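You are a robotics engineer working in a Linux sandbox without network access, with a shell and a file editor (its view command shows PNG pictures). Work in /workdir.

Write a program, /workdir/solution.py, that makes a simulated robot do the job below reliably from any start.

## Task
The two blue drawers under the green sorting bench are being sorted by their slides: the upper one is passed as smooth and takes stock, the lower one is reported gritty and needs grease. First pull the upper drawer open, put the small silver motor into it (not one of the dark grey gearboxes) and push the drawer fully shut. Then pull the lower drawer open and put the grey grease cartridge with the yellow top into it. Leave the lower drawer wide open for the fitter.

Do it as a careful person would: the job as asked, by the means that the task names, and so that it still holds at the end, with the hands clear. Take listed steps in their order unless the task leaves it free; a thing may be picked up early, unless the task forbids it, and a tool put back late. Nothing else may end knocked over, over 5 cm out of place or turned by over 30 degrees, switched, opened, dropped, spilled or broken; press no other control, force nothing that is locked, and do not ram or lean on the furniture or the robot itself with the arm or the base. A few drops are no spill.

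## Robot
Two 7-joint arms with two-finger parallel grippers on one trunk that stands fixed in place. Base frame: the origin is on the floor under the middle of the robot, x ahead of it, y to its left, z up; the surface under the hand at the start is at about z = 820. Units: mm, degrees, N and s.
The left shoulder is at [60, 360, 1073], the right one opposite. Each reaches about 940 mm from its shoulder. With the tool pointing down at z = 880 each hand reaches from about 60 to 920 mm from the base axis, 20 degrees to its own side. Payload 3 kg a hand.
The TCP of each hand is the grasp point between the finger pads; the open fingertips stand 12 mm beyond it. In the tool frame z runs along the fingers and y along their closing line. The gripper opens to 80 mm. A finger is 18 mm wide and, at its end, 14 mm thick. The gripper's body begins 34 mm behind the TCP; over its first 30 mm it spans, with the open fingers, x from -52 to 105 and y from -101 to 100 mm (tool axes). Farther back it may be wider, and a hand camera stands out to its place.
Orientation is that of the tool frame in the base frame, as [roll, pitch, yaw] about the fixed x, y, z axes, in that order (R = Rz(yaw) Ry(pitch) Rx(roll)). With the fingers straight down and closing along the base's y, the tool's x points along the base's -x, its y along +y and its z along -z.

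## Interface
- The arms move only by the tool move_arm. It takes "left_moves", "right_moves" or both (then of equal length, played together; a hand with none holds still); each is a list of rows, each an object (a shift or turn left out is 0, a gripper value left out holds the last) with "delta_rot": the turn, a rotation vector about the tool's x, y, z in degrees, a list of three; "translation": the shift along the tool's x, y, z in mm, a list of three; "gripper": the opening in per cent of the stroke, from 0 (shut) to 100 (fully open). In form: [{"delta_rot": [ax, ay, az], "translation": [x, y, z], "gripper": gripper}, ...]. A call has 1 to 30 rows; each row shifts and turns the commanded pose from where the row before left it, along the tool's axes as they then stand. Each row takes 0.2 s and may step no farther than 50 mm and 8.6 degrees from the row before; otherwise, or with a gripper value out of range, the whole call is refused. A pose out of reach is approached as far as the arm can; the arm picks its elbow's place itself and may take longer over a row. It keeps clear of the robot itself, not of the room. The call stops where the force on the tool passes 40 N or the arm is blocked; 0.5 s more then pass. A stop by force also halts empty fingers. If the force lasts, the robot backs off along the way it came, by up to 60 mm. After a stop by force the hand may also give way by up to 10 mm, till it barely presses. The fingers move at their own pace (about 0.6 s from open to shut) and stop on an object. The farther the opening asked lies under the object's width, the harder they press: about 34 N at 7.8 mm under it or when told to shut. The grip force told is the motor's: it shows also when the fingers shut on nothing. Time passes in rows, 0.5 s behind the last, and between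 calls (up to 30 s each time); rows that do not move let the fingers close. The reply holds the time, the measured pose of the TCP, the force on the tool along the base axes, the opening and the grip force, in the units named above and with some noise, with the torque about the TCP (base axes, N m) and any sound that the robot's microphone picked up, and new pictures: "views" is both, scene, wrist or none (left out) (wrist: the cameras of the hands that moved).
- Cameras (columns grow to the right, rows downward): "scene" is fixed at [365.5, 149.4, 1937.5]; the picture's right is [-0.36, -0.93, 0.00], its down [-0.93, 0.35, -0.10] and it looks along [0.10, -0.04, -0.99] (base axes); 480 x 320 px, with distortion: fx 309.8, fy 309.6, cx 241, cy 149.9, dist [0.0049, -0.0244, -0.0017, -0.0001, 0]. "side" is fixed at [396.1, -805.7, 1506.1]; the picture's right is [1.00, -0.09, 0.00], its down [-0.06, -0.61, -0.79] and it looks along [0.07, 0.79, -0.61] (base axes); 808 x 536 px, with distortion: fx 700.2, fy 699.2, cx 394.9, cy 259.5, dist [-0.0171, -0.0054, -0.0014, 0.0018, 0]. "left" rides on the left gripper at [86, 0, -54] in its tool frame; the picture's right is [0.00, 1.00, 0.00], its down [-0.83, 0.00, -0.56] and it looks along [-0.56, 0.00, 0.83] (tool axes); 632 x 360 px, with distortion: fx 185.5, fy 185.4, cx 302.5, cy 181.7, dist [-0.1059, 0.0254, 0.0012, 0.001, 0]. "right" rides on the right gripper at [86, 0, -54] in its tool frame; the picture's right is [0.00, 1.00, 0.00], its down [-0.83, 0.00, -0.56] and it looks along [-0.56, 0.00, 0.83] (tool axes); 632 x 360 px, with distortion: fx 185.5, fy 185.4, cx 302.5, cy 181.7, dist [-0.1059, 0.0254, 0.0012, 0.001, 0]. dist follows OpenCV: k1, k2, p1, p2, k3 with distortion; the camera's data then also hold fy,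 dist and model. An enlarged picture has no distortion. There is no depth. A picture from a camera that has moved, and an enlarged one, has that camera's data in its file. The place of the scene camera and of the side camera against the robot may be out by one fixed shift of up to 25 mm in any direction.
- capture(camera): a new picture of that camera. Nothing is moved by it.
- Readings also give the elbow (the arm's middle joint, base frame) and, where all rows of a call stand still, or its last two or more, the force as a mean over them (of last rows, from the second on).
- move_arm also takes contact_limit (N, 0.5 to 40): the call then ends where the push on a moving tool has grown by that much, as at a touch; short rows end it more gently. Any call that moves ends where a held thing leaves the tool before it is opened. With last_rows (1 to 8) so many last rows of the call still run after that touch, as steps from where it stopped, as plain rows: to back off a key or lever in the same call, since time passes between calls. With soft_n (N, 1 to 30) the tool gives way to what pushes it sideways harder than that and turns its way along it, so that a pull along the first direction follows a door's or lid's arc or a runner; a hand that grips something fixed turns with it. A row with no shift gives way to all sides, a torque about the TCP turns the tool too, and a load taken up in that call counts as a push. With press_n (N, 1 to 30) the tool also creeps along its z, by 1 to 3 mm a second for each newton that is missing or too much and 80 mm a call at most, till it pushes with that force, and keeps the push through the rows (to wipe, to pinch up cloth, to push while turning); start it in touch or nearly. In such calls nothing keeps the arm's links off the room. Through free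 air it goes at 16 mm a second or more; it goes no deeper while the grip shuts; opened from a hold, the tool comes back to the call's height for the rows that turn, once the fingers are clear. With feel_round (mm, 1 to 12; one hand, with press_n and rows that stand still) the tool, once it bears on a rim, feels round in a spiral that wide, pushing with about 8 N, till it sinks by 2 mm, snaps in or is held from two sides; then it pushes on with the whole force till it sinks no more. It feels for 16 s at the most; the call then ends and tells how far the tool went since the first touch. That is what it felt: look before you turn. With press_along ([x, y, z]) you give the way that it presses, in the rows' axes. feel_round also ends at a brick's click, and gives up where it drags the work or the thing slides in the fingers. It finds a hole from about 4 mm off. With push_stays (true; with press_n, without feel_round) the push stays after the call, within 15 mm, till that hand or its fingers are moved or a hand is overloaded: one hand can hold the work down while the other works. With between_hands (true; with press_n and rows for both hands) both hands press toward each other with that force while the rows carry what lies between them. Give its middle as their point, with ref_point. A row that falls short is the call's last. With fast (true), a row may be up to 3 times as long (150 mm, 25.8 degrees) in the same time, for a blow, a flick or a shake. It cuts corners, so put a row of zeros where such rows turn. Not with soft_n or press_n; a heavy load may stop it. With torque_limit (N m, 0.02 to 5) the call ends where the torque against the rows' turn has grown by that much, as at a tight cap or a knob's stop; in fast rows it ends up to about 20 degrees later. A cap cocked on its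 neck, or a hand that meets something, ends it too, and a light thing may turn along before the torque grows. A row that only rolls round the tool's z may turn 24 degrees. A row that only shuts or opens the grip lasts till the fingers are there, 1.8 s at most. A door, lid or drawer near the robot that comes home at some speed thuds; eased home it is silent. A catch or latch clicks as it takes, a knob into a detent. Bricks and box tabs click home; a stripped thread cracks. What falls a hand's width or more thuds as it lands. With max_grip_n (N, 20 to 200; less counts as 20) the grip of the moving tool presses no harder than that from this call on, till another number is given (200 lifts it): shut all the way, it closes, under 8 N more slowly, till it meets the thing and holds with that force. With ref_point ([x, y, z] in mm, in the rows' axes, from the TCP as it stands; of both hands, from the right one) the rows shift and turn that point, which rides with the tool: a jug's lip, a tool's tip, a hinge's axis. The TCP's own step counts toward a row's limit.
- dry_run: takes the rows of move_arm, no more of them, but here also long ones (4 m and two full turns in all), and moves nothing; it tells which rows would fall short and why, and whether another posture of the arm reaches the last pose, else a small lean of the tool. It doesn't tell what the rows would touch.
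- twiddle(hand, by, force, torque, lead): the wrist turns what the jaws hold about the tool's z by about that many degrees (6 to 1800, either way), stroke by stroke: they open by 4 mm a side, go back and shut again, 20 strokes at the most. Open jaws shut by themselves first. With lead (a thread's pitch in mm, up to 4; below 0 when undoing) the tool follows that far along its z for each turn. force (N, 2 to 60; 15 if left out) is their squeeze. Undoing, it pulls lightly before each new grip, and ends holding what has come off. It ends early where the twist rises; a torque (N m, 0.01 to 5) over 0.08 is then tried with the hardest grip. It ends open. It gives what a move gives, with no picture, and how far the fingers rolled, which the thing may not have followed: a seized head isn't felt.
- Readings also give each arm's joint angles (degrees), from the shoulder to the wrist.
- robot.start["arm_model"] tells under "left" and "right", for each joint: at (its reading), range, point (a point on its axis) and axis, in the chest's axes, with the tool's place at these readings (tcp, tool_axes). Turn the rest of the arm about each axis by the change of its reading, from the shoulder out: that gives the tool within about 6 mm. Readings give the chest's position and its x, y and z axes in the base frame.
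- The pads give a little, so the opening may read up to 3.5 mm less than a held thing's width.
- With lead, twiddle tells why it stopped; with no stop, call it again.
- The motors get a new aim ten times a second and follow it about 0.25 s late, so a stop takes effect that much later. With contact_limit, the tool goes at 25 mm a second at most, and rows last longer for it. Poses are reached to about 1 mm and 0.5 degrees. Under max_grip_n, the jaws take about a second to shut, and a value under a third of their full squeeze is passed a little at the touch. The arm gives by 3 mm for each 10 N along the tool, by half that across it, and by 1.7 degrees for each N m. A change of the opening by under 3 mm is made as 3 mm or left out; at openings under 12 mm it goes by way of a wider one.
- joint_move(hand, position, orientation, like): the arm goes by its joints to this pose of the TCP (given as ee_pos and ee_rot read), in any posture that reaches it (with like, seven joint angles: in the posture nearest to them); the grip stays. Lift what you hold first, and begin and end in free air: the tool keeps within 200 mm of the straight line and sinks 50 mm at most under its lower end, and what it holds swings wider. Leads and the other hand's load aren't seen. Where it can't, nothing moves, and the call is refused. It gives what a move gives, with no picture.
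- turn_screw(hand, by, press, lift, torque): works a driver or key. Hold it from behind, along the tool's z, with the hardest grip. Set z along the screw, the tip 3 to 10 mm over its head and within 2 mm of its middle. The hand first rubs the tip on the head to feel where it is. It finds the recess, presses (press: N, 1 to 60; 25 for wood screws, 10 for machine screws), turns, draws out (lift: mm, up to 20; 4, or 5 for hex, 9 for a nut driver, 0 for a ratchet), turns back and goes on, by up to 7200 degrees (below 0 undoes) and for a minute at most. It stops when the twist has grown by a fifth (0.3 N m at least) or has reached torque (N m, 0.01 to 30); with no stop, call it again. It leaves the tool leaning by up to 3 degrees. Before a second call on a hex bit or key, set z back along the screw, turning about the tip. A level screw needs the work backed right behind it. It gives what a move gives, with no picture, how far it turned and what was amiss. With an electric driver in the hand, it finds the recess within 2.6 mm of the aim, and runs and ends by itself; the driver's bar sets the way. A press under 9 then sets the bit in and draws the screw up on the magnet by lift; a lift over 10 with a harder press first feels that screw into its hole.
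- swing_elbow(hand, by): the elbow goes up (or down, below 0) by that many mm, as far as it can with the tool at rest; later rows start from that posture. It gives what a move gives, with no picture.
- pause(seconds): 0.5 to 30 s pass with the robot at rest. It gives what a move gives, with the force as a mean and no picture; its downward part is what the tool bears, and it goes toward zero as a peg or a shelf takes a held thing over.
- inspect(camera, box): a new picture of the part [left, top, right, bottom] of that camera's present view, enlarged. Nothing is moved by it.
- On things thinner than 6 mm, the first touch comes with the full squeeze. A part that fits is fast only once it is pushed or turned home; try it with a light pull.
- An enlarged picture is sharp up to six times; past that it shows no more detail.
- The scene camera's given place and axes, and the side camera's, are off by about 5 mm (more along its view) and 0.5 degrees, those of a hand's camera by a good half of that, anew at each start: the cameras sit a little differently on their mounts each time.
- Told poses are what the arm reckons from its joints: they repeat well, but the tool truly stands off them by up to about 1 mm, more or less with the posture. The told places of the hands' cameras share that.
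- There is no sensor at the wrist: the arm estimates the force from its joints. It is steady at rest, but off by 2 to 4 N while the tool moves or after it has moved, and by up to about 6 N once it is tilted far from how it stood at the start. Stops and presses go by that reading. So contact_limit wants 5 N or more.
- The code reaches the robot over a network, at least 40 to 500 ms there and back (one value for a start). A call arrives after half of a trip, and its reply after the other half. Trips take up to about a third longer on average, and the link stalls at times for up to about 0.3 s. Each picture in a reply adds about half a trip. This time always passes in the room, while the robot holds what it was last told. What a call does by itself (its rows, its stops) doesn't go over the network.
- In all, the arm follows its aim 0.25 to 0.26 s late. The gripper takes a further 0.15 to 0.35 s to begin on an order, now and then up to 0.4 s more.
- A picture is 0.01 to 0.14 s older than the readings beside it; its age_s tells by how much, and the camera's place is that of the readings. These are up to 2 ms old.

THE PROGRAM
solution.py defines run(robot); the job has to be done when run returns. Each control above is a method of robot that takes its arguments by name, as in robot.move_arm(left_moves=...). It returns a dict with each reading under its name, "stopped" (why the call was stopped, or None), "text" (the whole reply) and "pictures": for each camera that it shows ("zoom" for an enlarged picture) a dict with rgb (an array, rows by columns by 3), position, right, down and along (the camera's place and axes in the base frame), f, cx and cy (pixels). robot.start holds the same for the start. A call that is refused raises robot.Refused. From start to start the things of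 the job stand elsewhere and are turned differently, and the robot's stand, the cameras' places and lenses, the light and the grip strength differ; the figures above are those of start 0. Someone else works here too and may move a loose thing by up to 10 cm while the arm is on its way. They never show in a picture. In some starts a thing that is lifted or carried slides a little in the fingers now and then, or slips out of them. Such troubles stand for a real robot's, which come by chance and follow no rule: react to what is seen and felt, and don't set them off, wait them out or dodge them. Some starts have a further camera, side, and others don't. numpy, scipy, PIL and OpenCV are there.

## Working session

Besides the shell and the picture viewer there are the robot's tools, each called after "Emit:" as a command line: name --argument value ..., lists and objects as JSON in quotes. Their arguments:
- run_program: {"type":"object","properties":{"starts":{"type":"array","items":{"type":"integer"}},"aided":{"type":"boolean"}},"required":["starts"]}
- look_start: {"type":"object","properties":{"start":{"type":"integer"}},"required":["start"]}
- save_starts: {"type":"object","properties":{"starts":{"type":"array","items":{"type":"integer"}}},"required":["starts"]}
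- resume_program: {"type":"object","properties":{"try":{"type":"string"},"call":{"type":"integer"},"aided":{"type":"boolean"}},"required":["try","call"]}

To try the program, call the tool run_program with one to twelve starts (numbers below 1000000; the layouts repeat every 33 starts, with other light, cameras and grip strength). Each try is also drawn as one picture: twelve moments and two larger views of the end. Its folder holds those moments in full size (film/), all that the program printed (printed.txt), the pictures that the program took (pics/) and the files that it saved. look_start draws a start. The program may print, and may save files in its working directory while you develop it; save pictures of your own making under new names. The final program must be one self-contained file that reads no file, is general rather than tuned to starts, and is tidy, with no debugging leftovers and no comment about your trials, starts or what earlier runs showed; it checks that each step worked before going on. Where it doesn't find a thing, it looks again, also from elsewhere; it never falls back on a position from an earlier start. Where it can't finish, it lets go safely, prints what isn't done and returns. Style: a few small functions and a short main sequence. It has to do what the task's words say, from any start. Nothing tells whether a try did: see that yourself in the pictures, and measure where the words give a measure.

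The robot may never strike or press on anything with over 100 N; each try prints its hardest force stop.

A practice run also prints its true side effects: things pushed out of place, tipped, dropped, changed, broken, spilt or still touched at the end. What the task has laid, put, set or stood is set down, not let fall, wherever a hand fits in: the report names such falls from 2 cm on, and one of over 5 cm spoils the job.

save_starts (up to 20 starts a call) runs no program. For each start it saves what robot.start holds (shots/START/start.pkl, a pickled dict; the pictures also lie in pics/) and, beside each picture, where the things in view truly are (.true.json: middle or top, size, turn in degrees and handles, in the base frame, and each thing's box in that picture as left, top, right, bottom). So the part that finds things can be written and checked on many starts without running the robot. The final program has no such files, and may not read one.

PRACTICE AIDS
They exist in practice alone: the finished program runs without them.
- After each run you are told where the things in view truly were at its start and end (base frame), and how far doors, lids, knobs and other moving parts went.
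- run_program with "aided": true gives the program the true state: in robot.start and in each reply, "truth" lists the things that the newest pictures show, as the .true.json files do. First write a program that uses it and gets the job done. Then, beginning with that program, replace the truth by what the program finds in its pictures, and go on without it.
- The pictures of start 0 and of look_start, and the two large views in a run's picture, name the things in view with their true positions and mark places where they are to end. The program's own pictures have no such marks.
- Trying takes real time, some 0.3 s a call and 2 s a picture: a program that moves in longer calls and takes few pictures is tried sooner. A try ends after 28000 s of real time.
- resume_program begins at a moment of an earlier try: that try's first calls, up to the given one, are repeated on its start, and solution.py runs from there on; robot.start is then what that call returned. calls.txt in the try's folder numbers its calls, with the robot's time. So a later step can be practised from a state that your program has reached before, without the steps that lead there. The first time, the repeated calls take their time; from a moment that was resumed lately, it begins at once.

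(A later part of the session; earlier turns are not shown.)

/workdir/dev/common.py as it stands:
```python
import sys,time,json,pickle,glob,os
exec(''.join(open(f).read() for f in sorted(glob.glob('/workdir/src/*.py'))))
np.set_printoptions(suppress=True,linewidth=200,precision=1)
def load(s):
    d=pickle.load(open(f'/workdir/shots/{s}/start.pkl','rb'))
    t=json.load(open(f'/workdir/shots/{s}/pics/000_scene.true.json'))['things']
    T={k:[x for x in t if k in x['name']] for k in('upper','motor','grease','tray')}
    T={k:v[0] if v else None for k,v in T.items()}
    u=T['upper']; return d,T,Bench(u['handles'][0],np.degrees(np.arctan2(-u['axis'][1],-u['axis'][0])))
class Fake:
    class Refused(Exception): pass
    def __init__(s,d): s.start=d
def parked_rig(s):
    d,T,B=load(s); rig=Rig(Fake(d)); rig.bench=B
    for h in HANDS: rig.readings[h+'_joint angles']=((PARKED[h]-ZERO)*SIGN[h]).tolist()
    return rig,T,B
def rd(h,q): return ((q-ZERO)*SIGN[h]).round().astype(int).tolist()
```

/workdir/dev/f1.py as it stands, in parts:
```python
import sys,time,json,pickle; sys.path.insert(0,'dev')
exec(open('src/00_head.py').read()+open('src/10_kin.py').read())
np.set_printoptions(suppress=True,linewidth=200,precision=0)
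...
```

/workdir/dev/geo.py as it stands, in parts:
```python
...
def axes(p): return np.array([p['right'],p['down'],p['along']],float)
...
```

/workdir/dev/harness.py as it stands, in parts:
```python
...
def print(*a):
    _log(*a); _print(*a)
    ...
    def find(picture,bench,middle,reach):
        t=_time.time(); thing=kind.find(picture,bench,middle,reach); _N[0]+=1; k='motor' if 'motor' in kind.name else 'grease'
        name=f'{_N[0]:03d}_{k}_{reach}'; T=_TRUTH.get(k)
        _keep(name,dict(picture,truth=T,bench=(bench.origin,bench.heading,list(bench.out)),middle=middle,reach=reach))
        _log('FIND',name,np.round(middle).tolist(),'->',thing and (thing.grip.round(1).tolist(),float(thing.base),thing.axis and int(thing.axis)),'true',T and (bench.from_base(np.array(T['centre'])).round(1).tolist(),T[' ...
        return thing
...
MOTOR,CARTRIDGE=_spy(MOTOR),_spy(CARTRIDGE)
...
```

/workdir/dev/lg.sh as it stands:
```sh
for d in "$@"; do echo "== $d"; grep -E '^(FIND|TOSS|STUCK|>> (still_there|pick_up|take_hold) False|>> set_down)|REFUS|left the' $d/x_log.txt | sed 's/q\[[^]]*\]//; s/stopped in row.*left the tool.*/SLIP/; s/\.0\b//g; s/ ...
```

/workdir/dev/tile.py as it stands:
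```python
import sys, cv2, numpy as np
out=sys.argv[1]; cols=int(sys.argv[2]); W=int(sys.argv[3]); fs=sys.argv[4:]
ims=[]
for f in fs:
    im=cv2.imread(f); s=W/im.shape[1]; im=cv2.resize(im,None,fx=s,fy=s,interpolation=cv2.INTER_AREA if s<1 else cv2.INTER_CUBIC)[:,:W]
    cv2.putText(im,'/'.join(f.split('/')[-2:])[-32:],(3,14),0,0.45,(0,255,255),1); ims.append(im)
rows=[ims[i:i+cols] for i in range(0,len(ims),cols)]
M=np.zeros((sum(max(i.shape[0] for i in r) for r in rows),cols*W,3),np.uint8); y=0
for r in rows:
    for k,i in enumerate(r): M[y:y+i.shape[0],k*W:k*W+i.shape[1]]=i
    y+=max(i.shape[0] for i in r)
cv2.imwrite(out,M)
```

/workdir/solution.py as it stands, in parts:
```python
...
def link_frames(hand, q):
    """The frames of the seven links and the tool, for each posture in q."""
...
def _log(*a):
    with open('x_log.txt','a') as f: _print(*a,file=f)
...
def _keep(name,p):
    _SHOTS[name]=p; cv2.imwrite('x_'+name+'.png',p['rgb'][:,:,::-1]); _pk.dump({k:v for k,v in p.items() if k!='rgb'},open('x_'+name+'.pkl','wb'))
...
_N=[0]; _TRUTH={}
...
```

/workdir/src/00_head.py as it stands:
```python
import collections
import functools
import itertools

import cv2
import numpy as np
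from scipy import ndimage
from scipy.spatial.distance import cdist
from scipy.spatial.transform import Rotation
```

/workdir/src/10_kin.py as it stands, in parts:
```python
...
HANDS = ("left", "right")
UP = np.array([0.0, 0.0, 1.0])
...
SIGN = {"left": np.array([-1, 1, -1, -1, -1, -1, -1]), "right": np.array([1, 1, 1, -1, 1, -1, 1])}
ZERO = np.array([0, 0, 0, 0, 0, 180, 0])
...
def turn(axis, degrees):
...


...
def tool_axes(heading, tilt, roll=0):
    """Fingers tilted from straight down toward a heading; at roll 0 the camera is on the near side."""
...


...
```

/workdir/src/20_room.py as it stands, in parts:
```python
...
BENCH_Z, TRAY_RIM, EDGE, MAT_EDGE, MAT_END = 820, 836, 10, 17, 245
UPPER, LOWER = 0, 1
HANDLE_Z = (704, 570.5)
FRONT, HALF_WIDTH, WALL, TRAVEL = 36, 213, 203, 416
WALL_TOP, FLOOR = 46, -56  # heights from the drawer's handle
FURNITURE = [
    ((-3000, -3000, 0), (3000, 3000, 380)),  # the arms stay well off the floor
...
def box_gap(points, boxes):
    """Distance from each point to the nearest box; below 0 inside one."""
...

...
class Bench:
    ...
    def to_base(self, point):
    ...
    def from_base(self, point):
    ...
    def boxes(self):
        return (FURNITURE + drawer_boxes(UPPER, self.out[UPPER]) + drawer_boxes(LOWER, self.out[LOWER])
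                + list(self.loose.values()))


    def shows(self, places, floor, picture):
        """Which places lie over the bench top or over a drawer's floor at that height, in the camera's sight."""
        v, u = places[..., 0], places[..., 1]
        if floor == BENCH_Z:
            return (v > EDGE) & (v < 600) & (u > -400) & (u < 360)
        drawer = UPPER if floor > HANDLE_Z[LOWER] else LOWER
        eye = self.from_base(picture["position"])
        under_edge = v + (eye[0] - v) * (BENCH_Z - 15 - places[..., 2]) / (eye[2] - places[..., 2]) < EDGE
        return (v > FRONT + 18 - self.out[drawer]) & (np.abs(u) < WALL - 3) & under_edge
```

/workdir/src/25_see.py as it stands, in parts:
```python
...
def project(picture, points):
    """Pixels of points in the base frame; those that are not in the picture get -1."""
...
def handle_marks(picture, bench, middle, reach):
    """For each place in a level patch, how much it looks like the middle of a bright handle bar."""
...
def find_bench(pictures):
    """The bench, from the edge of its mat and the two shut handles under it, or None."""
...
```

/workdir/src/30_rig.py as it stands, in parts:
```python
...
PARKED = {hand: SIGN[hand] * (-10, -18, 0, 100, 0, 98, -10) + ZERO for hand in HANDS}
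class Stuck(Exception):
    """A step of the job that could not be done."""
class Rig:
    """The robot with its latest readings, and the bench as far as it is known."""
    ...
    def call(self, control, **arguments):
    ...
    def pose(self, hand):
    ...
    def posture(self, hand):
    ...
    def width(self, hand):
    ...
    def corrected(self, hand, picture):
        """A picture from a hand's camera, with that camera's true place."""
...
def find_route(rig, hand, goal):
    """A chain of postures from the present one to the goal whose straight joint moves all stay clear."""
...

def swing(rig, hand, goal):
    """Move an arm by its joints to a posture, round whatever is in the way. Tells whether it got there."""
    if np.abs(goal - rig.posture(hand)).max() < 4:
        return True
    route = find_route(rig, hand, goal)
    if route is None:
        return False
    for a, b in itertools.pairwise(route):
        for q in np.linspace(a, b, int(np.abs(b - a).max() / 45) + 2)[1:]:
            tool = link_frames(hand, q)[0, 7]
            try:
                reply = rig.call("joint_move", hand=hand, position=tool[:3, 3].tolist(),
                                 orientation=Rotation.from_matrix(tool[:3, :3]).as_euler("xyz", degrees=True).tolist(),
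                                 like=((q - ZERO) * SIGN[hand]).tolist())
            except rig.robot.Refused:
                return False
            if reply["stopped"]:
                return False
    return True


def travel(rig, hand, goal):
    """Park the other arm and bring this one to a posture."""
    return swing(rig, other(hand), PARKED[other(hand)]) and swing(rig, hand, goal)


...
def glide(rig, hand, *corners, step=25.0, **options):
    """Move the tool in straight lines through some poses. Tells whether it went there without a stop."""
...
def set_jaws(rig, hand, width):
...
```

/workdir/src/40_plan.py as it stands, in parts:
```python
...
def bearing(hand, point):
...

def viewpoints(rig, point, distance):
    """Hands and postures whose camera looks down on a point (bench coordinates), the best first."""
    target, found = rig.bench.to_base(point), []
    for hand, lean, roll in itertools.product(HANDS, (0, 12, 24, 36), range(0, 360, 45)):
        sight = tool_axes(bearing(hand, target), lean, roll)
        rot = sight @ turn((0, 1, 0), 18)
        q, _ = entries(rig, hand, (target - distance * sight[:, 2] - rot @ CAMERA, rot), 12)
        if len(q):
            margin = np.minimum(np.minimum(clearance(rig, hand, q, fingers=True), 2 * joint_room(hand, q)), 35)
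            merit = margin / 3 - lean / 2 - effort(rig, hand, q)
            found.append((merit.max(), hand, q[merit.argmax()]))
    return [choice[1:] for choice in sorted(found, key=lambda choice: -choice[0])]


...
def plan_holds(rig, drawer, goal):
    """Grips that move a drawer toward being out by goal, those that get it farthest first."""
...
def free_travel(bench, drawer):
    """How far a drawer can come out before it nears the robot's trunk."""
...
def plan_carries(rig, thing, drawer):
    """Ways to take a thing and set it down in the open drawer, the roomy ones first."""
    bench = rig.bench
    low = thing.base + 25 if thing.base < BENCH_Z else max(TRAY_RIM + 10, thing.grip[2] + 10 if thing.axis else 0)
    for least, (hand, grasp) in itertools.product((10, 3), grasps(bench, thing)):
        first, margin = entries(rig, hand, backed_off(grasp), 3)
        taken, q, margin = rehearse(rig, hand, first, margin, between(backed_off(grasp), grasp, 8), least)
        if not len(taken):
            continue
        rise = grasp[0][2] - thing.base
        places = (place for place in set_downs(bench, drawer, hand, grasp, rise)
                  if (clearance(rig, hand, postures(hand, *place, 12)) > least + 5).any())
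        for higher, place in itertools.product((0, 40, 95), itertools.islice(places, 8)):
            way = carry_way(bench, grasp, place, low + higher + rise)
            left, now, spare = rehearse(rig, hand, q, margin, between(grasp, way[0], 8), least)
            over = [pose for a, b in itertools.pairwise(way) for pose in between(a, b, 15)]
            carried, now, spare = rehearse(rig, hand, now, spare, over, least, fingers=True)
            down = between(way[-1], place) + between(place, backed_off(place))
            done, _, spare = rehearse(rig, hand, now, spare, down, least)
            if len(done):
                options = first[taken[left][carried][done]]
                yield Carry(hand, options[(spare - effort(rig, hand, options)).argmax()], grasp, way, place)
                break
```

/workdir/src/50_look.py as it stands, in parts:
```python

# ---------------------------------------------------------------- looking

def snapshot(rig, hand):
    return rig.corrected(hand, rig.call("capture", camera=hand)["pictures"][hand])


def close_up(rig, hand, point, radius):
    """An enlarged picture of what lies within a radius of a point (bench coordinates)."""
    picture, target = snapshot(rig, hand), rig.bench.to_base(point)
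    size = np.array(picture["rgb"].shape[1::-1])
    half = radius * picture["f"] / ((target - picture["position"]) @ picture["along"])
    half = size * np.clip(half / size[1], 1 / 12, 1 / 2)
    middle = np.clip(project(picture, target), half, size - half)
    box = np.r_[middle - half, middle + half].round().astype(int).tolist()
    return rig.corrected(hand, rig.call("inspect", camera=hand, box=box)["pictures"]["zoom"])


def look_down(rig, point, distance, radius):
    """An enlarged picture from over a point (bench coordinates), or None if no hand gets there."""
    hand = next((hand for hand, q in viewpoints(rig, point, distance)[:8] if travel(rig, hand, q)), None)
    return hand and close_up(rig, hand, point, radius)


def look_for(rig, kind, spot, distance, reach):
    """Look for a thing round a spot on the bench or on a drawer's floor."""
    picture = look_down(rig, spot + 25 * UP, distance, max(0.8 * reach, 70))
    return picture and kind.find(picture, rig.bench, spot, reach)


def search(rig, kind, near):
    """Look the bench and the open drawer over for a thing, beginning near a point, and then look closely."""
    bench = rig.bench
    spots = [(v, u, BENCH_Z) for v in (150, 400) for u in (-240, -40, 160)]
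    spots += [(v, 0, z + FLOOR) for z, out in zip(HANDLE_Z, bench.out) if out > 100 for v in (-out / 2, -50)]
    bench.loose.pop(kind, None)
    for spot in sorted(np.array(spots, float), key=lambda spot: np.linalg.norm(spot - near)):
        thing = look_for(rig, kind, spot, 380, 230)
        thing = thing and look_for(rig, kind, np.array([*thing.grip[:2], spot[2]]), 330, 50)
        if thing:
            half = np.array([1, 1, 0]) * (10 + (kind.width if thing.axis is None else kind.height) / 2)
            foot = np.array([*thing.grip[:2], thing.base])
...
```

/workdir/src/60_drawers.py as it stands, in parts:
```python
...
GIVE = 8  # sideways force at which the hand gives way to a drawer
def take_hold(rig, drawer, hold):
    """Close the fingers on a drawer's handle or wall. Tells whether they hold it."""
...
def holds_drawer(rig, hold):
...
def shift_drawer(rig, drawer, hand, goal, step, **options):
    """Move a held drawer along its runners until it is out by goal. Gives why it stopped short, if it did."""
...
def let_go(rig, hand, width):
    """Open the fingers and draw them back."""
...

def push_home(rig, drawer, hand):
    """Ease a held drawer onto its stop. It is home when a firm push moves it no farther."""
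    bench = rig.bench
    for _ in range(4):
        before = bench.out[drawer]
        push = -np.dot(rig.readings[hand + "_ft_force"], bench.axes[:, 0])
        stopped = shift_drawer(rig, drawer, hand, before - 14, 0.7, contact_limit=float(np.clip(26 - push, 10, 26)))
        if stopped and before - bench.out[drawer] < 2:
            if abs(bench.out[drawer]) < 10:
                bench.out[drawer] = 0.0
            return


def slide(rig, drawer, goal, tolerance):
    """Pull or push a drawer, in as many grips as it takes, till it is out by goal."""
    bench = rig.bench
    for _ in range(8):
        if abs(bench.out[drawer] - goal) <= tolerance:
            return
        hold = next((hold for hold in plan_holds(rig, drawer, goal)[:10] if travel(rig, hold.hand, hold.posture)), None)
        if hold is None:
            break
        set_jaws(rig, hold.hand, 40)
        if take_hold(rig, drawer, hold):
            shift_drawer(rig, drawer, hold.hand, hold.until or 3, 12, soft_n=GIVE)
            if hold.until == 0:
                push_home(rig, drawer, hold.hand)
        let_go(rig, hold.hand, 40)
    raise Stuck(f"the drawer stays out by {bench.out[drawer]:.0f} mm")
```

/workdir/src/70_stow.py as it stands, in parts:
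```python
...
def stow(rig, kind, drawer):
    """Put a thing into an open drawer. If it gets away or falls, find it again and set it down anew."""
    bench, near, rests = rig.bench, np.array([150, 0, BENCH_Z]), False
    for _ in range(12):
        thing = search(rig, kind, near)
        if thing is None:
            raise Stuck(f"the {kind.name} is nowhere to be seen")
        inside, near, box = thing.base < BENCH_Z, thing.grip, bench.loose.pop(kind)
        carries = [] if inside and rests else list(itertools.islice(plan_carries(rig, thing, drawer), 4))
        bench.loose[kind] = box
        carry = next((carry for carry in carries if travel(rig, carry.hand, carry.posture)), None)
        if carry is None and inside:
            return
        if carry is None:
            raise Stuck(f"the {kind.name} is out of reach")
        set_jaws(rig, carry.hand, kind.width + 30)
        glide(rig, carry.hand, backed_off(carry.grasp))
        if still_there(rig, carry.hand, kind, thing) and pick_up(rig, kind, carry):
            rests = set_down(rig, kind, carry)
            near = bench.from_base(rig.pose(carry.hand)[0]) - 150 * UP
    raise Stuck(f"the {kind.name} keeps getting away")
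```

```bash
cd /workdir && cp -r src src_old1 && python3 - <<'EOF'
import re
def sub(f,a,b):
    s=open(f).read(); assert s.count(a)==1,(f,a,s.count(a)); open(f,'w').write(s.replace(a,b))
s=open('src/00_head.py').read()
open('src/00_head.py','w').write('''"""Put the motor into the upper drawer and shut it; put the grease cartridge into the lower one and leave it open.

The bench and the things are found in the pictures of the hands' cameras. Every move is first rehearsed on a model of
the arms and the room, and its outcome is then checked by the fingers' opening, the force or a new picture.
"""
'''+s)
sub('src/20_room.py','''                + list(self.loose.values()))


    def shows(self, places, floor, picture):
        """Which places lie over the bench top or over a drawer's floor at that height, in the camera's sight."""
        v, u = places[..., 0], places[..., 1]
        if floor == BENCH_Z:
            return (v > EDGE) & (v < 600) & (u > -400) & (u < 360)
        drawer = UPPER if floor > HANDLE_Z[LOWER] else LOWER
        eye = self.from_base(picture["position"])
        under_edge = v + (eye[0] - v) * (BENCH_Z - 15 - places[..., 2]) / (eye[2] - places[..., 2]) < EDGE
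        return (v > FRONT + 18 - self.out[drawer]) & (np.abs(u) < WALL - 3) & under_edge
''','''                + list(self.loose.values()))

    def shows(self, places, floor, picture):
        """Which places lie over the bench top or over a drawer's floor at that height, in the camera's sight."""
        v, u, z = np.moveaxis(places, -1, 0)
        if floor == BENCH_Z:
            return box_gap(places * (1, 1, 0) + BENCH_Z * UP, [TOP]) <= 0
        drawer, eye = UPPER if floor > HANDLE_Z[LOWER] else LOWER, self.from_base(picture["position"])
        lips = [(EDGE, BENCH_Z - 25), (FRONT, HANDLE_Z[drawer] + 68)]
        in_sight = np.all([v + (eye[0] - v) * (height - z) / (eye[2] - z) < lip for lip, height in lips], 0)
        return (v > FRONT + 18 - self.out[drawer]) & (np.abs(u) < WALL - 3) & in_sight


''')
sub('src/20_room.py','''FURNITURE = [''','''TOP = np.array([(EDGE, -400, BENCH_Z), (600, 360, BENCH_Z)])  # the part of the top where things may be
FURNITURE = [''')
sub('src/40_plan.py','''def viewpoints(rig, point, distance):''','''def viewpoints(rig, point, distance, lean):''')
sub('src/40_plan.py','''    """Hands and postures whose camera looks down on a point (bench coordinates), the best first."""
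    target, found = rig.bench.to_base(point), []
    for hand, lean, roll in itertools.product(HANDS, (0, 12, 24, 36), range(0, 360, 45)):
        sight = tool_axes(bearing(hand, target), lean, roll)
''','''    """Hands and postures whose camera looks down on a point (bench coordinates), the best first.

    The line of sight leans into the bench by so many degrees, and farther away from the shoulder if need be."""
    target, found = rig.bench.to_base(point), []
    for hand, more, roll in itertools.product(HANDS, (0, 12, 24, 36), range(0, 360, 45)):
        sight = turn(rig.bench.axes[:, 1], -lean) @ tool_axes(bearing(hand, target), more, roll)
''')
sub('src/40_plan.py','''merit = margin / 3 - lean / 2 - effort''','''merit = margin / 3 - more / 2 - effort''')
sub('src/40_plan.py','''    low = thing.base + 25 if thing.base < BENCH_Z else max(TRAY_RIM + 10, thing.grip[2] + 10 if thing.axis else 0)
''','''    low = thing.base + 25 if thing.base < BENCH_Z else TRAY_RIM + 12
''')
open('src/50_look.py','w').write('''
# ---------------------------------------------------------------- looking

def snapshot(rig, hand):
    return rig.corrected(hand, rig.call("capture", camera=hand)["pictures"][hand])


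def close_up(rig, hand, point, radius):
    """An enlarged picture of what lies within a radius of a point (bench coordinates)."""
    picture, target = snapshot(rig, hand), rig.bench.to_base(point)
    size = np.array(picture["rgb"].shape[1::-1])
    half = radius * picture["f"] / ((target - picture["position"]) @ picture["along"])
    half = size * np.clip(half / size[1], 1 / 12, 1 / 2)
    middle = np.clip(project(picture, target), half, size - half)
    box = np.r_[middle - half, middle + half].round().astype(int).tolist()
    return rig.corrected(hand, rig.call("inspect", camera=hand, box=box)["pictures"]["zoom"])


def look_down(rig, point, distance, radius, lean=0):
    """An enlarged picture from over a point (bench coordinates), or None if no hand gets there."""
    hand = next((hand for hand, q in viewpoints(rig, point, distance, lean)[:8] if travel(rig, hand, q)), None)
    return hand and close_up(rig, hand, point, radius)


def survey(rig):
    """Find the bench in the hands' first pictures, or else in more of them, from higher up and farther back."""
    pictures = [rig.corrected(hand, rig.robot.start["pictures"][hand]) for hand in HANDS]
    for spin in (25, -50, 25, None):
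        rig.bench = find_bench(pictures)
        if rig.bench:
            return
        if spin is None:
            raise Stuck("the drawers are nowhere to be seen")
        for hand in HANDS:
            pos, rot = rig.pose(hand)
            glide(rig, hand, (pos + (-50, 0, 20), turn(UP, spin) @ rot))
            pictures.append(snapshot(rig, hand))


def sight_handle(rig, drawer):
    """Measure anew how far a drawer is out, and where along the bench it sits, by its handle."""
    bench, z = rig.bench, HANDLE_Z[drawer]
    for lean in (15, 30, 5):
        picture = look_down(rig, np.array([-bench.out[drawer], 0, z]), 380, 300, lean)
        if picture:
            marks, places = handle_marks(picture, bench, (-TRAVEL / 2, 0, z), (TRAVEL / 2 + 15, 20))
            if marks.max() > 0.3:
                bench.out[drawer] = -places.reshape(-1, 3)[marks.argmax(), 0]
                return
    raise Stuck("the drawer's handle is nowhere to be seen")


def look_for(rig, kind, spot, distance, reach):
    """Look for a thing round a spot on the bench or on a drawer's floor."""
    lean = 0 if spot[2] == BENCH_Z else np.clip(np.degrees(np.arctan2(spot[0] + 20, 140)), 0, 50)
    picture = look_down(rig, spot + 25 * UP, distance, max(0.8 * reach, 70), lean)
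    return picture and kind.find(picture, rig.bench, spot, reach)


def search(rig, kind, near):
    """Look the bench and the open drawer over for a thing, beginning near a point, and then look closely."""
    bench = rig.bench
    spots = [(v, u, BENCH_Z) for v in (150, 400) for u in (-240, -40, 160)]
    spots += [(v, 0, z + FLOOR) for z, out in zip(HANDLE_Z, bench.out) if out > 100 for v in (-out / 2, -40, 120)]
    bench.loose[kind] = TOP + [0 * UP, kind.height * UP]
    for spot in sorted(np.array(spots, float), key=lambda spot: np.linalg.norm(spot - near)):
        thing = look_for(rig, kind, spot, 380, 230)
        thing = thing and look_for(rig, kind, np.array([*thing.grip[:2], spot[2]]), 330, 50)
        if thing:
            half = np.array([1, 1, 0]) * (10 + (kind.width if thing.axis is None else kind.height) / 2)
            foot = np.array([*thing.grip[:2], thing.base])
            bench.loose[kind] = foot - half, foot + half + UP * (kind.height if thing.axis is None else kind.width)
            return thing
    raise Stuck(f"the {kind.name} is nowhere to be seen")

''')
sub('src/60_drawers.py','''def push_home(rig, drawer, hand):
    """Ease a held drawer onto its stop. It is home when a firm push moves it no farther."""''','''def push_home(rig, drawer, hand):
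    """Ease a held drawer onto its stop. Tells whether it is back where it was shut and a firm push won't move it."""''')
sub('src/60_drawers.py','''            if abs(bench.out[drawer]) < 10:
                bench.out[drawer] = 0.0
            return
''','''            return abs(bench.out[drawer]) < 7
    return False
''')
s=open('src/60_drawers.py').read()
s=s[:s.index('def slide(')]+'''def work_drawer(rig, drawer, goal):
    """Move a drawer toward being out by goal, as far as one grip allows. Tells whether the grip held."""
    hold = next((hold for hold in plan_holds(rig, drawer, goal)[:10] if travel(rig, hold.hand, hold.posture)), None)
    if hold is None:
        raise Stuck("the drawer is out of reach")
    set_jaws(rig, hold.hand, 40)
    held = take_hold(rig, drawer, hold)
    if held:
        shift_drawer(rig, drawer, hold.hand, hold.until or 3, 12, soft_n=GIVE)
        held = holds_drawer(rig, hold) and (hold.until > 0 or push_home(rig, drawer, hold.hand))
    if held and hold.until == 0:
        rig.bench.out[drawer] = 0.0
    let_go(rig, hold.hand, 40)
    return held


def slide(rig, drawer, goal, tolerance):
    """Pull or push a drawer, in as many grips as it takes, till it is out by goal."""
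    for _ in range(8):
        if not work_drawer(rig, drawer, goal):
            sight_handle(rig, drawer)
        elif abs(rig.bench.out[drawer] - goal) <= tolerance:
            return
    raise Stuck(f"the drawer stays out by {rig.bench.out[drawer]:.0f} mm")


def open_drawer(rig, drawer, out, tolerance):
    slide(rig, drawer, min(out, free_travel(rig.bench, drawer)), tolerance)


def shut_drawer(rig, drawer):
    slide(rig, drawer, 0, 0)

'''
open('src/60_drawers.py','w').write(s)
sub('src/70_stow.py','''        if thing is None:
            raise Stuck(f"the {kind.name} is nowhere to be seen")
''','')
sub('src/70_stow.py','''        if carry is None and inside:
            return
''','''        if carry is None and inside:
            del bench.loose[kind]
            return
''')
open('src/90_main.py','w').write('''

# ---------------------------------------------------------------- the job

def withdraw(rig):
    """Open whatever fingers are still shut, and park both arms."""
    for hand in HANDS:
        if rig.width(hand) < 38:
            let_go(rig, hand, 60)
    for hand in HANDS:
        swing(rig, hand, PARKED[hand])


def run(robot):
    rig = Rig(robot)
    steps = [("find the drawers", survey),
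             ("find the grease cartridge", search, CARTRIDGE, np.array([150, 160, BENCH_Z])),
             ("open the upper drawer", open_drawer, UPPER, 340, 45),
             ("put the motor into it", stow, MOTOR, UPPER),
             ("shut the upper drawer", shut_drawer, UPPER),
             ("open the lower drawer wide", open_drawer, LOWER, 410, 25),
             ("put the grease cartridge into it", stow, CARTRIDGE, LOWER)]
    for k, (_, step, *arguments) in enumerate(steps):
        try:
            step(rig, *arguments)
        except (Stuck, robot.Refused) as trouble:
            print(f"Stopped, since {trouble}. Not done: {'; '.join(name for name, *_ in steps[k:])}.")
            break
    if rig.bench:
        withdraw(rig)
''')
EOF
sed -n 95,108p runs/008_start22/x_log.txt | sed 's/q\[[^]]*\]//' | cut -c1-170
```

```text
   173.9 joint r b[-561.1, -340.5, 615.9] F[1, 2, 2] w39.8 g0.2  dq 1.9
   175.7 joint r b[-391.6, -20.3, 713.8] F[2, 2, 2] w39.8 g0.0  dq 0.2
   176.6 move_ r b[-391.7, -20.4, 713.8] F[2, 2, 2] w39.8 g0.0 
   177.3 move_ r b[-391.7, -20.5, 713.8] F[2, 1, 0] w39.8 g0.0 
   180.3 move_ r b[-337.1, -0.7, 703.4] F[2, 2, -1] w39.8 g0.0 
   182.4 move_ r b[-337.1, -0.6, 703.7] F[2, 2, -1] w10.8 g44.5 
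>> take_hold True
   189.1 move_ r b[-5.9, 1.2, 703.7] F[-7, 4, 3] w10.8 g43.6 
>> shift_drawer None
   194.2 move_ r b[-0.5, 1.0, 703.6] F[1, 5, 2] w10.8 g44.2  heard: thud stopped in row 23 (right hand): the force on the tool changed by as much as was asked; the comman
>> shift_drawer stopped in row 23 (right hand): the force on the tool changed by as much as was asked; the commanded pose now lies on the row's line, as far along as the 
   198.2 move_ r b[-0.5, 1.0, 703.6] F[0, 5, 3] w10.8 g44.4  stopped in row 17 (right hand): the force on the tool changed by as much as was asked; the commanded pose now
>> shift_drawer stopped in row 17 (right hand): the force on the tool changed by as much as was asked; the commanded pose now lies on the row's line, as far along as the 
   199.6 move_ r b[0.7, -0.8, 703.5] F[2, 2, 0] w39.8 g0.1 
```

```bash
cd /workdir && cat > dev/x5.py <<'EOF'

_slide=slide
def slide(rig,drawer,goal,tol):
    _slide(rig,drawer,goal,tol); b=rig.bench; keep=b.out[drawer]; z=HANDLE_Z[drawer]
    p=look_down(rig,np.array([-keep+(0 if keep==0 else 60),0,z]),380,300,15)
    if p:
        _N[0]+=1; _keep(f'{_N[0]:03d}_handle{drawer}',dict(p,bench=(b.origin,b.heading,list(b.out))))
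        m,pl=handle_marks(p,b,(-TRAVEL/2,0,z),(TRAVEL/2+15,20)); _log('FIND handle',drawer,round(keep,1),round(float(m.max()),2),pl.reshape(-1,3)[m.argmax()].round().tolist())
EOF
cat > dev/mk.sh <<'EOF'
cd /workdir; cat src/*.py > solution.py; for f in "$@"; do cat dev/$f.py >> solution.py; done; python3 -c "import ast;ast.parse(open('solution.py').read())"; python3 -m pyflakes solution.py 2>/dev/null | head
EOF
sh dev/mk.sh harness x5; python3 - <<'EOF'
exec(open('/workdir/dev/common.py').read())
rig,T,B=parked_rig(22)
for out,pt,lean in (([335,0],(120,0,673),45),([0,405],(120,0,539),45),([335,0],(-335,0,704),15),([0,0],(0,0,704),15),([0,0],(0,0,570),15)):
    B.out=out; V=viewpoints(rig,np.array(pt,float),380,lean); h,q=V[0]; F=link_frames(h,q)[0,7]
    print(len(V),h,(F[:3,:3]@turn((0,1,0),-18)[:,2])@B.axes*10,B.from_base(F[:3,3]))
EOF
```

```text
37 right [ 7.1  0.  -7.1] [-47.6  -1.7 932.6]
43 right [ 7.1  0.  -7.1] [-47.6  -1.7 798.6]
44 right [ 2.6  0.  -9.7] [-350.4   -3.4 1012.6]
61 left [ 2.6  0.  -9.7] [-98.3 -61.7 990.4]
62 left [ 2.6  0.  -9.7] [-50.3 -58.4 869.2]
```

Emit:
run_program --starts '[55]' --aided true

```text
start 55: the program ran to its end; ended at 347 s after 149 calls; force stops 0; side effects: none; picture: runs/009_start55/film.png
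truly, at the start (base frame, mm): sorting bench upper drawer middle [786.0, 334.0, 680.0], slid to 0.0 (shut 0.0, open 416.0); pinion motor middle [938.0, 179.0, 841.0], turned 148.0 degrees; sorting bench second drawer middle [786.0, 334.0, 547.0], slid to 0.0 (shut 0.0, open 416.0); grease cartridge middle [590.0, 259.0, 865.0], turned 157.0 degrees; brass pulley middle [445.0, 626.0, 831.0], turned -39.0 degrees; parts tray middle [822.0, 186.0, 828.0], turned -45.0 degrees; parts bin middle [460.0, 643.0, 855.0], turned -45.0 degrees
truly, at the end (base frame, mm): sorting bench upper drawer middle [786.0, 334.0, 680.0], slid to -0.0 (shut 0.0, open 416.0); pinion motor middle [757.0, 308.0, 665.0], turned 129.0 degrees; sorting bench second drawer middle [514.0, 61.0, 547.0], slid to 385.2 (shut 0.0, open 416.0); grease cartridge middle [502.0, 50.0, 559.0], turned 133.0 degrees; sorting bench second drawer floor top [569.0, 116.0, 514.0], turned -45.0 degrees
truly, parts that move: sorting bench upper drawer slides from 0 (shut) to 416 (open) mm: 0 at the start, 0 to 336.5 on the way, -0 at the end; sorting bench second drawer slides from 0 (shut) to 416 (open) mm: 0 at the start, 0 to 385.2 on the way, 385.2 at the end
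```

```bash
cd /workdir && sh dev/lg.sh runs/009_start55; grep -n -B6 -A2 -E 'shift_drawer' runs/009_start55/x_log.txt | sed 's/q\[[^]]*\]//' | cut -c1-150 | tail -32
```

```text
== runs/009_start55
FIND 001_grease_230 [150,160,820] -> ([40.3,85.8,872],820,None) true ([41.4,85.8,865],0,112,7.7) 0.1s
FIND 002_grease_50 [40,86,820] -> ([40.9,86.4,872],820,None) true ([41.4,85.8,865],0,112,11.5) 0.0s
FIND handle 0 336.2 0.63 [-334,-2,704]
FIND 004_motor_230 [150,-40,820] -> ([232.6,-215.8,837.5],822,None) true ([232.1,-216.1,841],0,103,70.2) 0.1s
FIND 005_motor_50 [233,-216,820] -> ([232.1,-218.3,837.5],822,None) true ([232.1,-216.1,841],0,103,78.8) 0.0s
>> set_down True
FIND 006_motor_230 [-168,0,648] -> ([-143.4,-0.1,656],648,None) true ([-142.1,1.6,665],0,84,135.4) 0.1s
FIND 007_motor_50 [-143,-0,648] -> ([-142.6,0.6,656],648,None) true ([-142.1,1.6,665],0,84,139.7) 0.0s
FIND handle 0 0 0.94 [3,3,704]
FIND handle 1 385.4 0.62 [-383,1,570]
FIND 010_grease_230 [150,-40,820] -> ([39.5,86.5,872],820,None) true ([41.4,85.8,865],0,112,262.3) 0.1s
FIND 011_grease_50 [39,86,820] -> ([41.2,86.3,872],820,None) true ([41.4,85.8,865],0,112,269.3) 0.0s
>> set_down True
FIND 012_grease_230 [-193,0,514] -> ([-168.6,-0.6,566.5],514.5,None) true ([-168.3,-0.6,559],0,88,326.3) 0.1s
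FIND 013_grease_50 [-169,-1,514] -> ([-168.9,-0.1,566.5],514.5,None) true ([-168.3,-0.6,559],0,88,341.2) 0.0s
13-    32.2 move_ r b[-56.3, -20.5, 704.1] F[-3, -4, 0] w40.1 g0.1 
14-    35.6 move_ r b[-0.7, -0.1, 703.6] F[-4, -3, 0] w40.1 g0.1 
15-    38.2 move_ r b[-0.7, -0.1, 703.3] F[-4, -2, 0] w10.8 g24.1 
16->> take_hold True
17-    45.2 move_ r b[-336.8, -0.9, 703.7] F[4, -2, 1] w10.8 g24.2 
18:>> shift_drawer None
19-    47.4 move_ r b[-336.8, -0.9, 703.7] F[-4, -3, 1] w39.9 g0.0 
20-    49.1 move_ r b[-382.3, -16.4, 703.7] F[-4, -3, 0] w39.9 g0.0 
--
63-   158.3 move_ r b[-392.7, -20.7, 704.1] F[-3, -3, 2] w39.9 g0.0 
64-   159.6 move_ r b[-392.6, -20.7, 704.1] F[-3, -3, 1] w39.9 g0.1 
65-   162.9 move_ r b[-336.3, 0.2, 703.9] F[-4, -3, 1] w39.9 g0.1 
66-   165.5 move_ r b[-336.5, 0.1, 703.5] F[-3, -3, 2] w10.8 g24.0 
67->> take_hold True
68-   172.4 move_ r b[-4.7, 1.4, 703.4] F[-11, -2, 2] w10.8 g23.6 
69:>> shift_drawer None
70-   177.3 move_ r b[0.0, 1.2, 703.6] F[-4, -2, 1] w10.8 g24.6  stopped in row 20 (right hand): the force on the tool changed by as much as was asked
71:>> shift_drawer stopped in row 20 (right hand): the force on the tool changed by as much as was asked; the commanded pose now lies on the row's lin
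72-   181.6 move_ r b[0.2, 1.2, 703.6] F[-7, 0, 1] w10.8 g23.8  stopped in row 16 (right hand): the force on the tool changed by as much as was asked;
73:>> shift_drawer stopped in row 16 (right hand): the force on the tool changed by as much as was asked; the commanded pose now lies on the row's lin
74-   183.8 move_ r b[0.2, 1.2, 703.7] F[-4, -3, 0] w39.9 g0.0 
75-   186.4 move_ r b[-41.6, -14.8, 703.6] F[-3, -3, 1] w39.9 g0.0 
--
90-   221.0 move_ r b[-53.6, -20.6, 590.1] F[-3, -3, 1] w39.9 g0.0 
91-   222.2 move_ r b[-52.3, -19.9, 588.7] F[-2, -3, 0] w39.9 g0.0 
92-   225.6 move_ r b[-0.8, -0.0, 571.1] F[-2, -3, 2] w39.9 g0.2 
93-   228.2 move_ r b[-0.5, -0.1, 571.3] F[-2, -3, 3] w10.8 g23.4 
94->> take_hold True
95-   235.1 move_ r b[-385.9, -1.3, 571.6] F[8, -7, 1] w10.8 g24.1 
96:>> shift_drawer None
97-   237.3 move_ r b[-385.9, -1.3, 571.6] F[-2, -3, 0] w39.9 g0.1 
98-   239.2 move_ r b[-430.6, -15.0, 586.6] F[-3, -3, 1] w39.9 g0.1 
```

View /workdir/runs/009_start55/film.png

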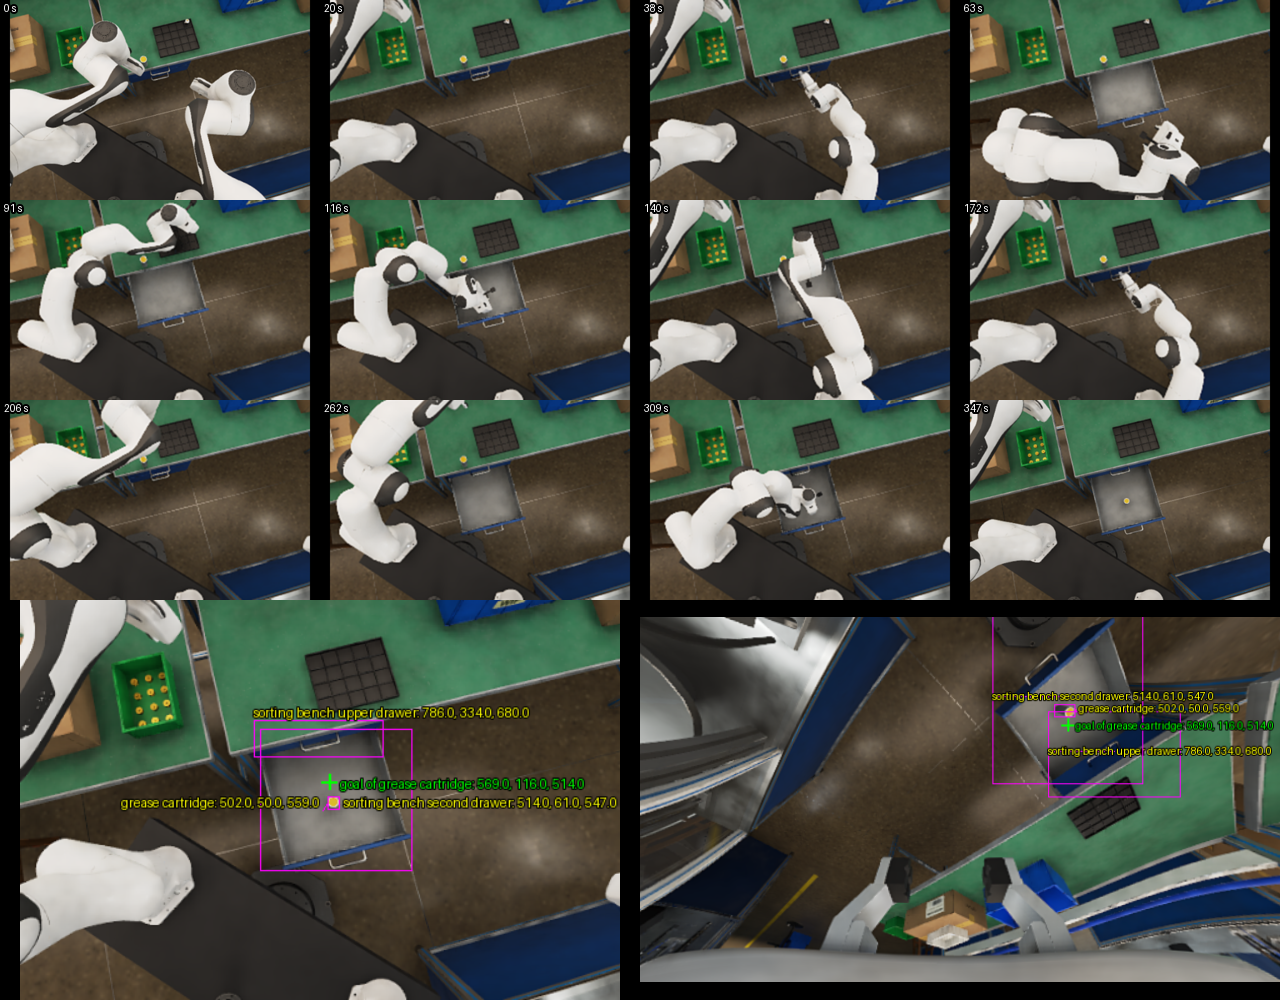

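```bash
cd /workdir && python3 dev/tile.py dev/t.png 3 520 runs/008_start22/x_0{07,08,09,10,15,16,18,20,24}_*.png runs/006_start18/x_over1_grease_grease.png runs/006_start22/x_over1_grease_grease.png runs/006_start22/x_over1_grease.png
```

```text
(no output)
```

View /workdir/dev/t.png

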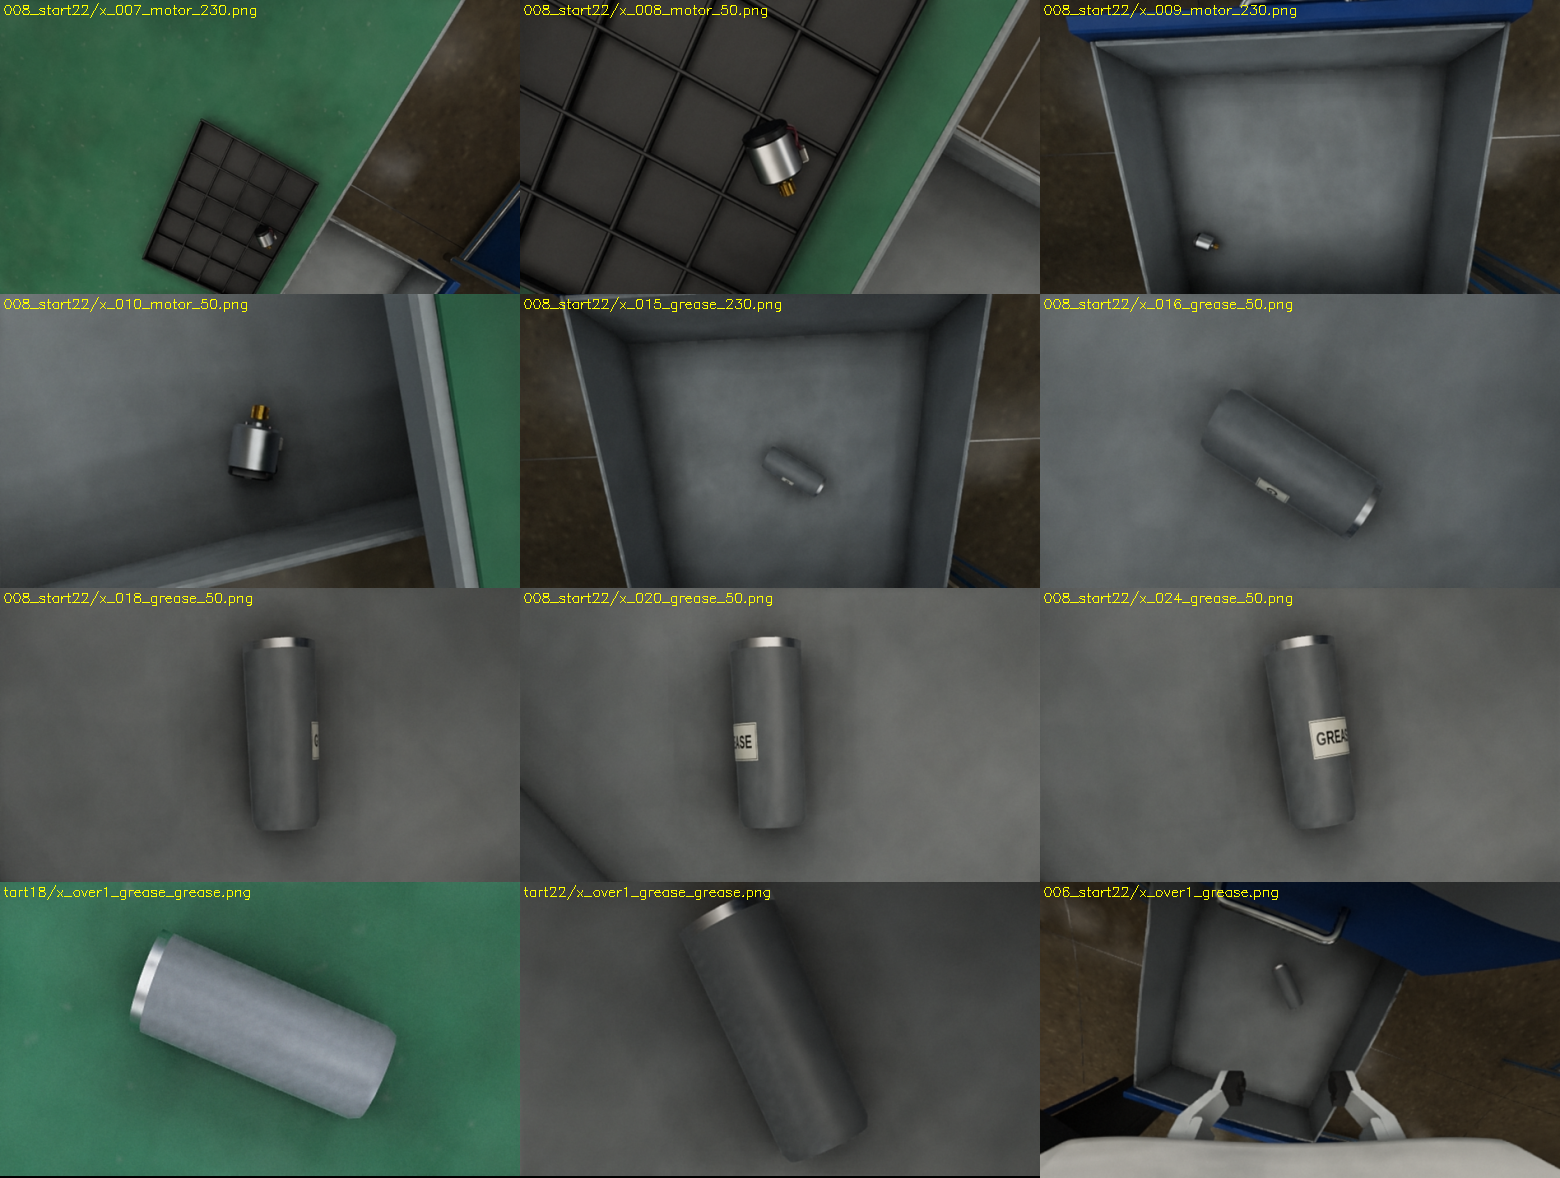

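```bash
cd /workdir && grep -B2 -A2 REFUSED runs/006_start2/x_log.txt | cut -c1-330; cat > dev/ft.py <<'EOF'
exec(open('/workdir/dev/common.py').read())
print([(s,free_travel(load(s)[2],0),free_travel(load(s)[2],1)) for s in range(33) if min(free_travel(load(s)[2],0),free_travel(load(s)[2],1))<416])
EOF
python3 dev/ft.py
```

```text
    39.1 joint r b[-90.9, -243.4, 1114.9] F[0, -3, 0] w40.0 g0.0 q[-2, 5, 5, 109, 34, 100, 9] dq 6.5
    41.0 joint r b[-156.3, -66.8, 1009.6] F[1, -4, 0] w40.0 g0.0 q[-7, 27, 24, 119, 66, 100, 27] dq 0.2
  REFUSED joint_move right it found no way there; nothing moved
    43.2 move_ l b[-118.7, 406.3, 1326.9] F[-1, -1, 2] w40.0 g0.1 q[-10, -18, 0, 100, 0, 98, -10]
    45.1 joint r b[-90.7, -244.3, 1114.7] F[0, -2, 1] w40.0 g0.1 q[-13, 5, 16, 110, 33, 99, 9] dq 4.3
--
   246.2 joint r b[-118.4, -465.9, 1327.6] F[0, -1, 0] w39.8 g0.1 q[-9, -18, -1, 100, 0, 98, -10] dq 0.7
   248.8 joint l b[-128.1, 132.9, 1077.8] F[2, 1, 1] w39.9 g0.1 q[0, 11, 7, 112, 41, 106, 6] dq 2.4
  REFUSED joint_move left it found no way there; nothing moved
   250.4 move_ l b[-127.6, 133.4, 1077.9] F[2, 0, 1] w39.9 g0.0 q[0, 11, 7, 111, 41, 106, 6]
   252.3 joint l b[-188.7, 58.1, 1007.4] F[4, -1, 0] w39.9 g0.0 q[2, 26, 8, 122, 65, 115, 17] dq 0.8
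  REFUSED joint_move left it found no way there; nothing moved
   254.0 move_ r b[-118.3, -465.5, 1327.3] F[2, -2, 2] w39.8 g0.1 q[-9, -18, 0, 100, 0, 98, -10]
   255.8 joint l b[-118.9, 209.5, 1112.4] F[4, -1, 1] w39.9 g0.1 q[-2, 4, 2, 111, 33, 106, 4] dq 2.5
[(4, 350, 416), (5, 350, 416), (15, 350, 416), (17, 310, 410), (19, 350, 416), (21, 350, 416), (23, 350, 416), (27, 400, 416), (32, 350, 416)]
```

```bash
cd /workdir && python3 - <<'EOF'
s=open('src/30_rig.py').read()
a=s.index('def swing('); b=s.index('def travel(')
s=s[:a]+'''def hop(rig, hand, q):
    """One move by the joints. Tells whether it was made without a stop."""
    tool = link_frames(hand, q)[0, 7]
    try:
        return not rig.call("joint_move", hand=hand, position=tool[:3, 3].tolist(),
                            orientation=Rotation.from_matrix(tool[:3, :3]).as_euler("xyz", degrees=True).tolist(),
                            like=((q - ZERO) * SIGN[hand]).tolist())["stopped"]
    except rig.robot.Refused:
        return False


def swing(rig, hand, goal):
    """Move an arm by its joints to a posture, round whatever is in the way. Tells whether it got there."""
    if np.abs(goal - rig.posture(hand)).max() < 4:
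        return True
    for stride in (45, 15):
        route = find_route(rig, hand, goal)
        if route is None:
            return False
        if all(hop(rig, hand, q) for a, b in itertools.pairwise(route)
               for q in np.linspace(a, b, int(np.abs(b - a).max() / stride) + 2)[1:]):
            return True
    return False


'''+s[b:]
open('src/30_rig.py','w').write(s)
EOF
sh dev/mk.sh harness x5
```

```text
(no output)
```

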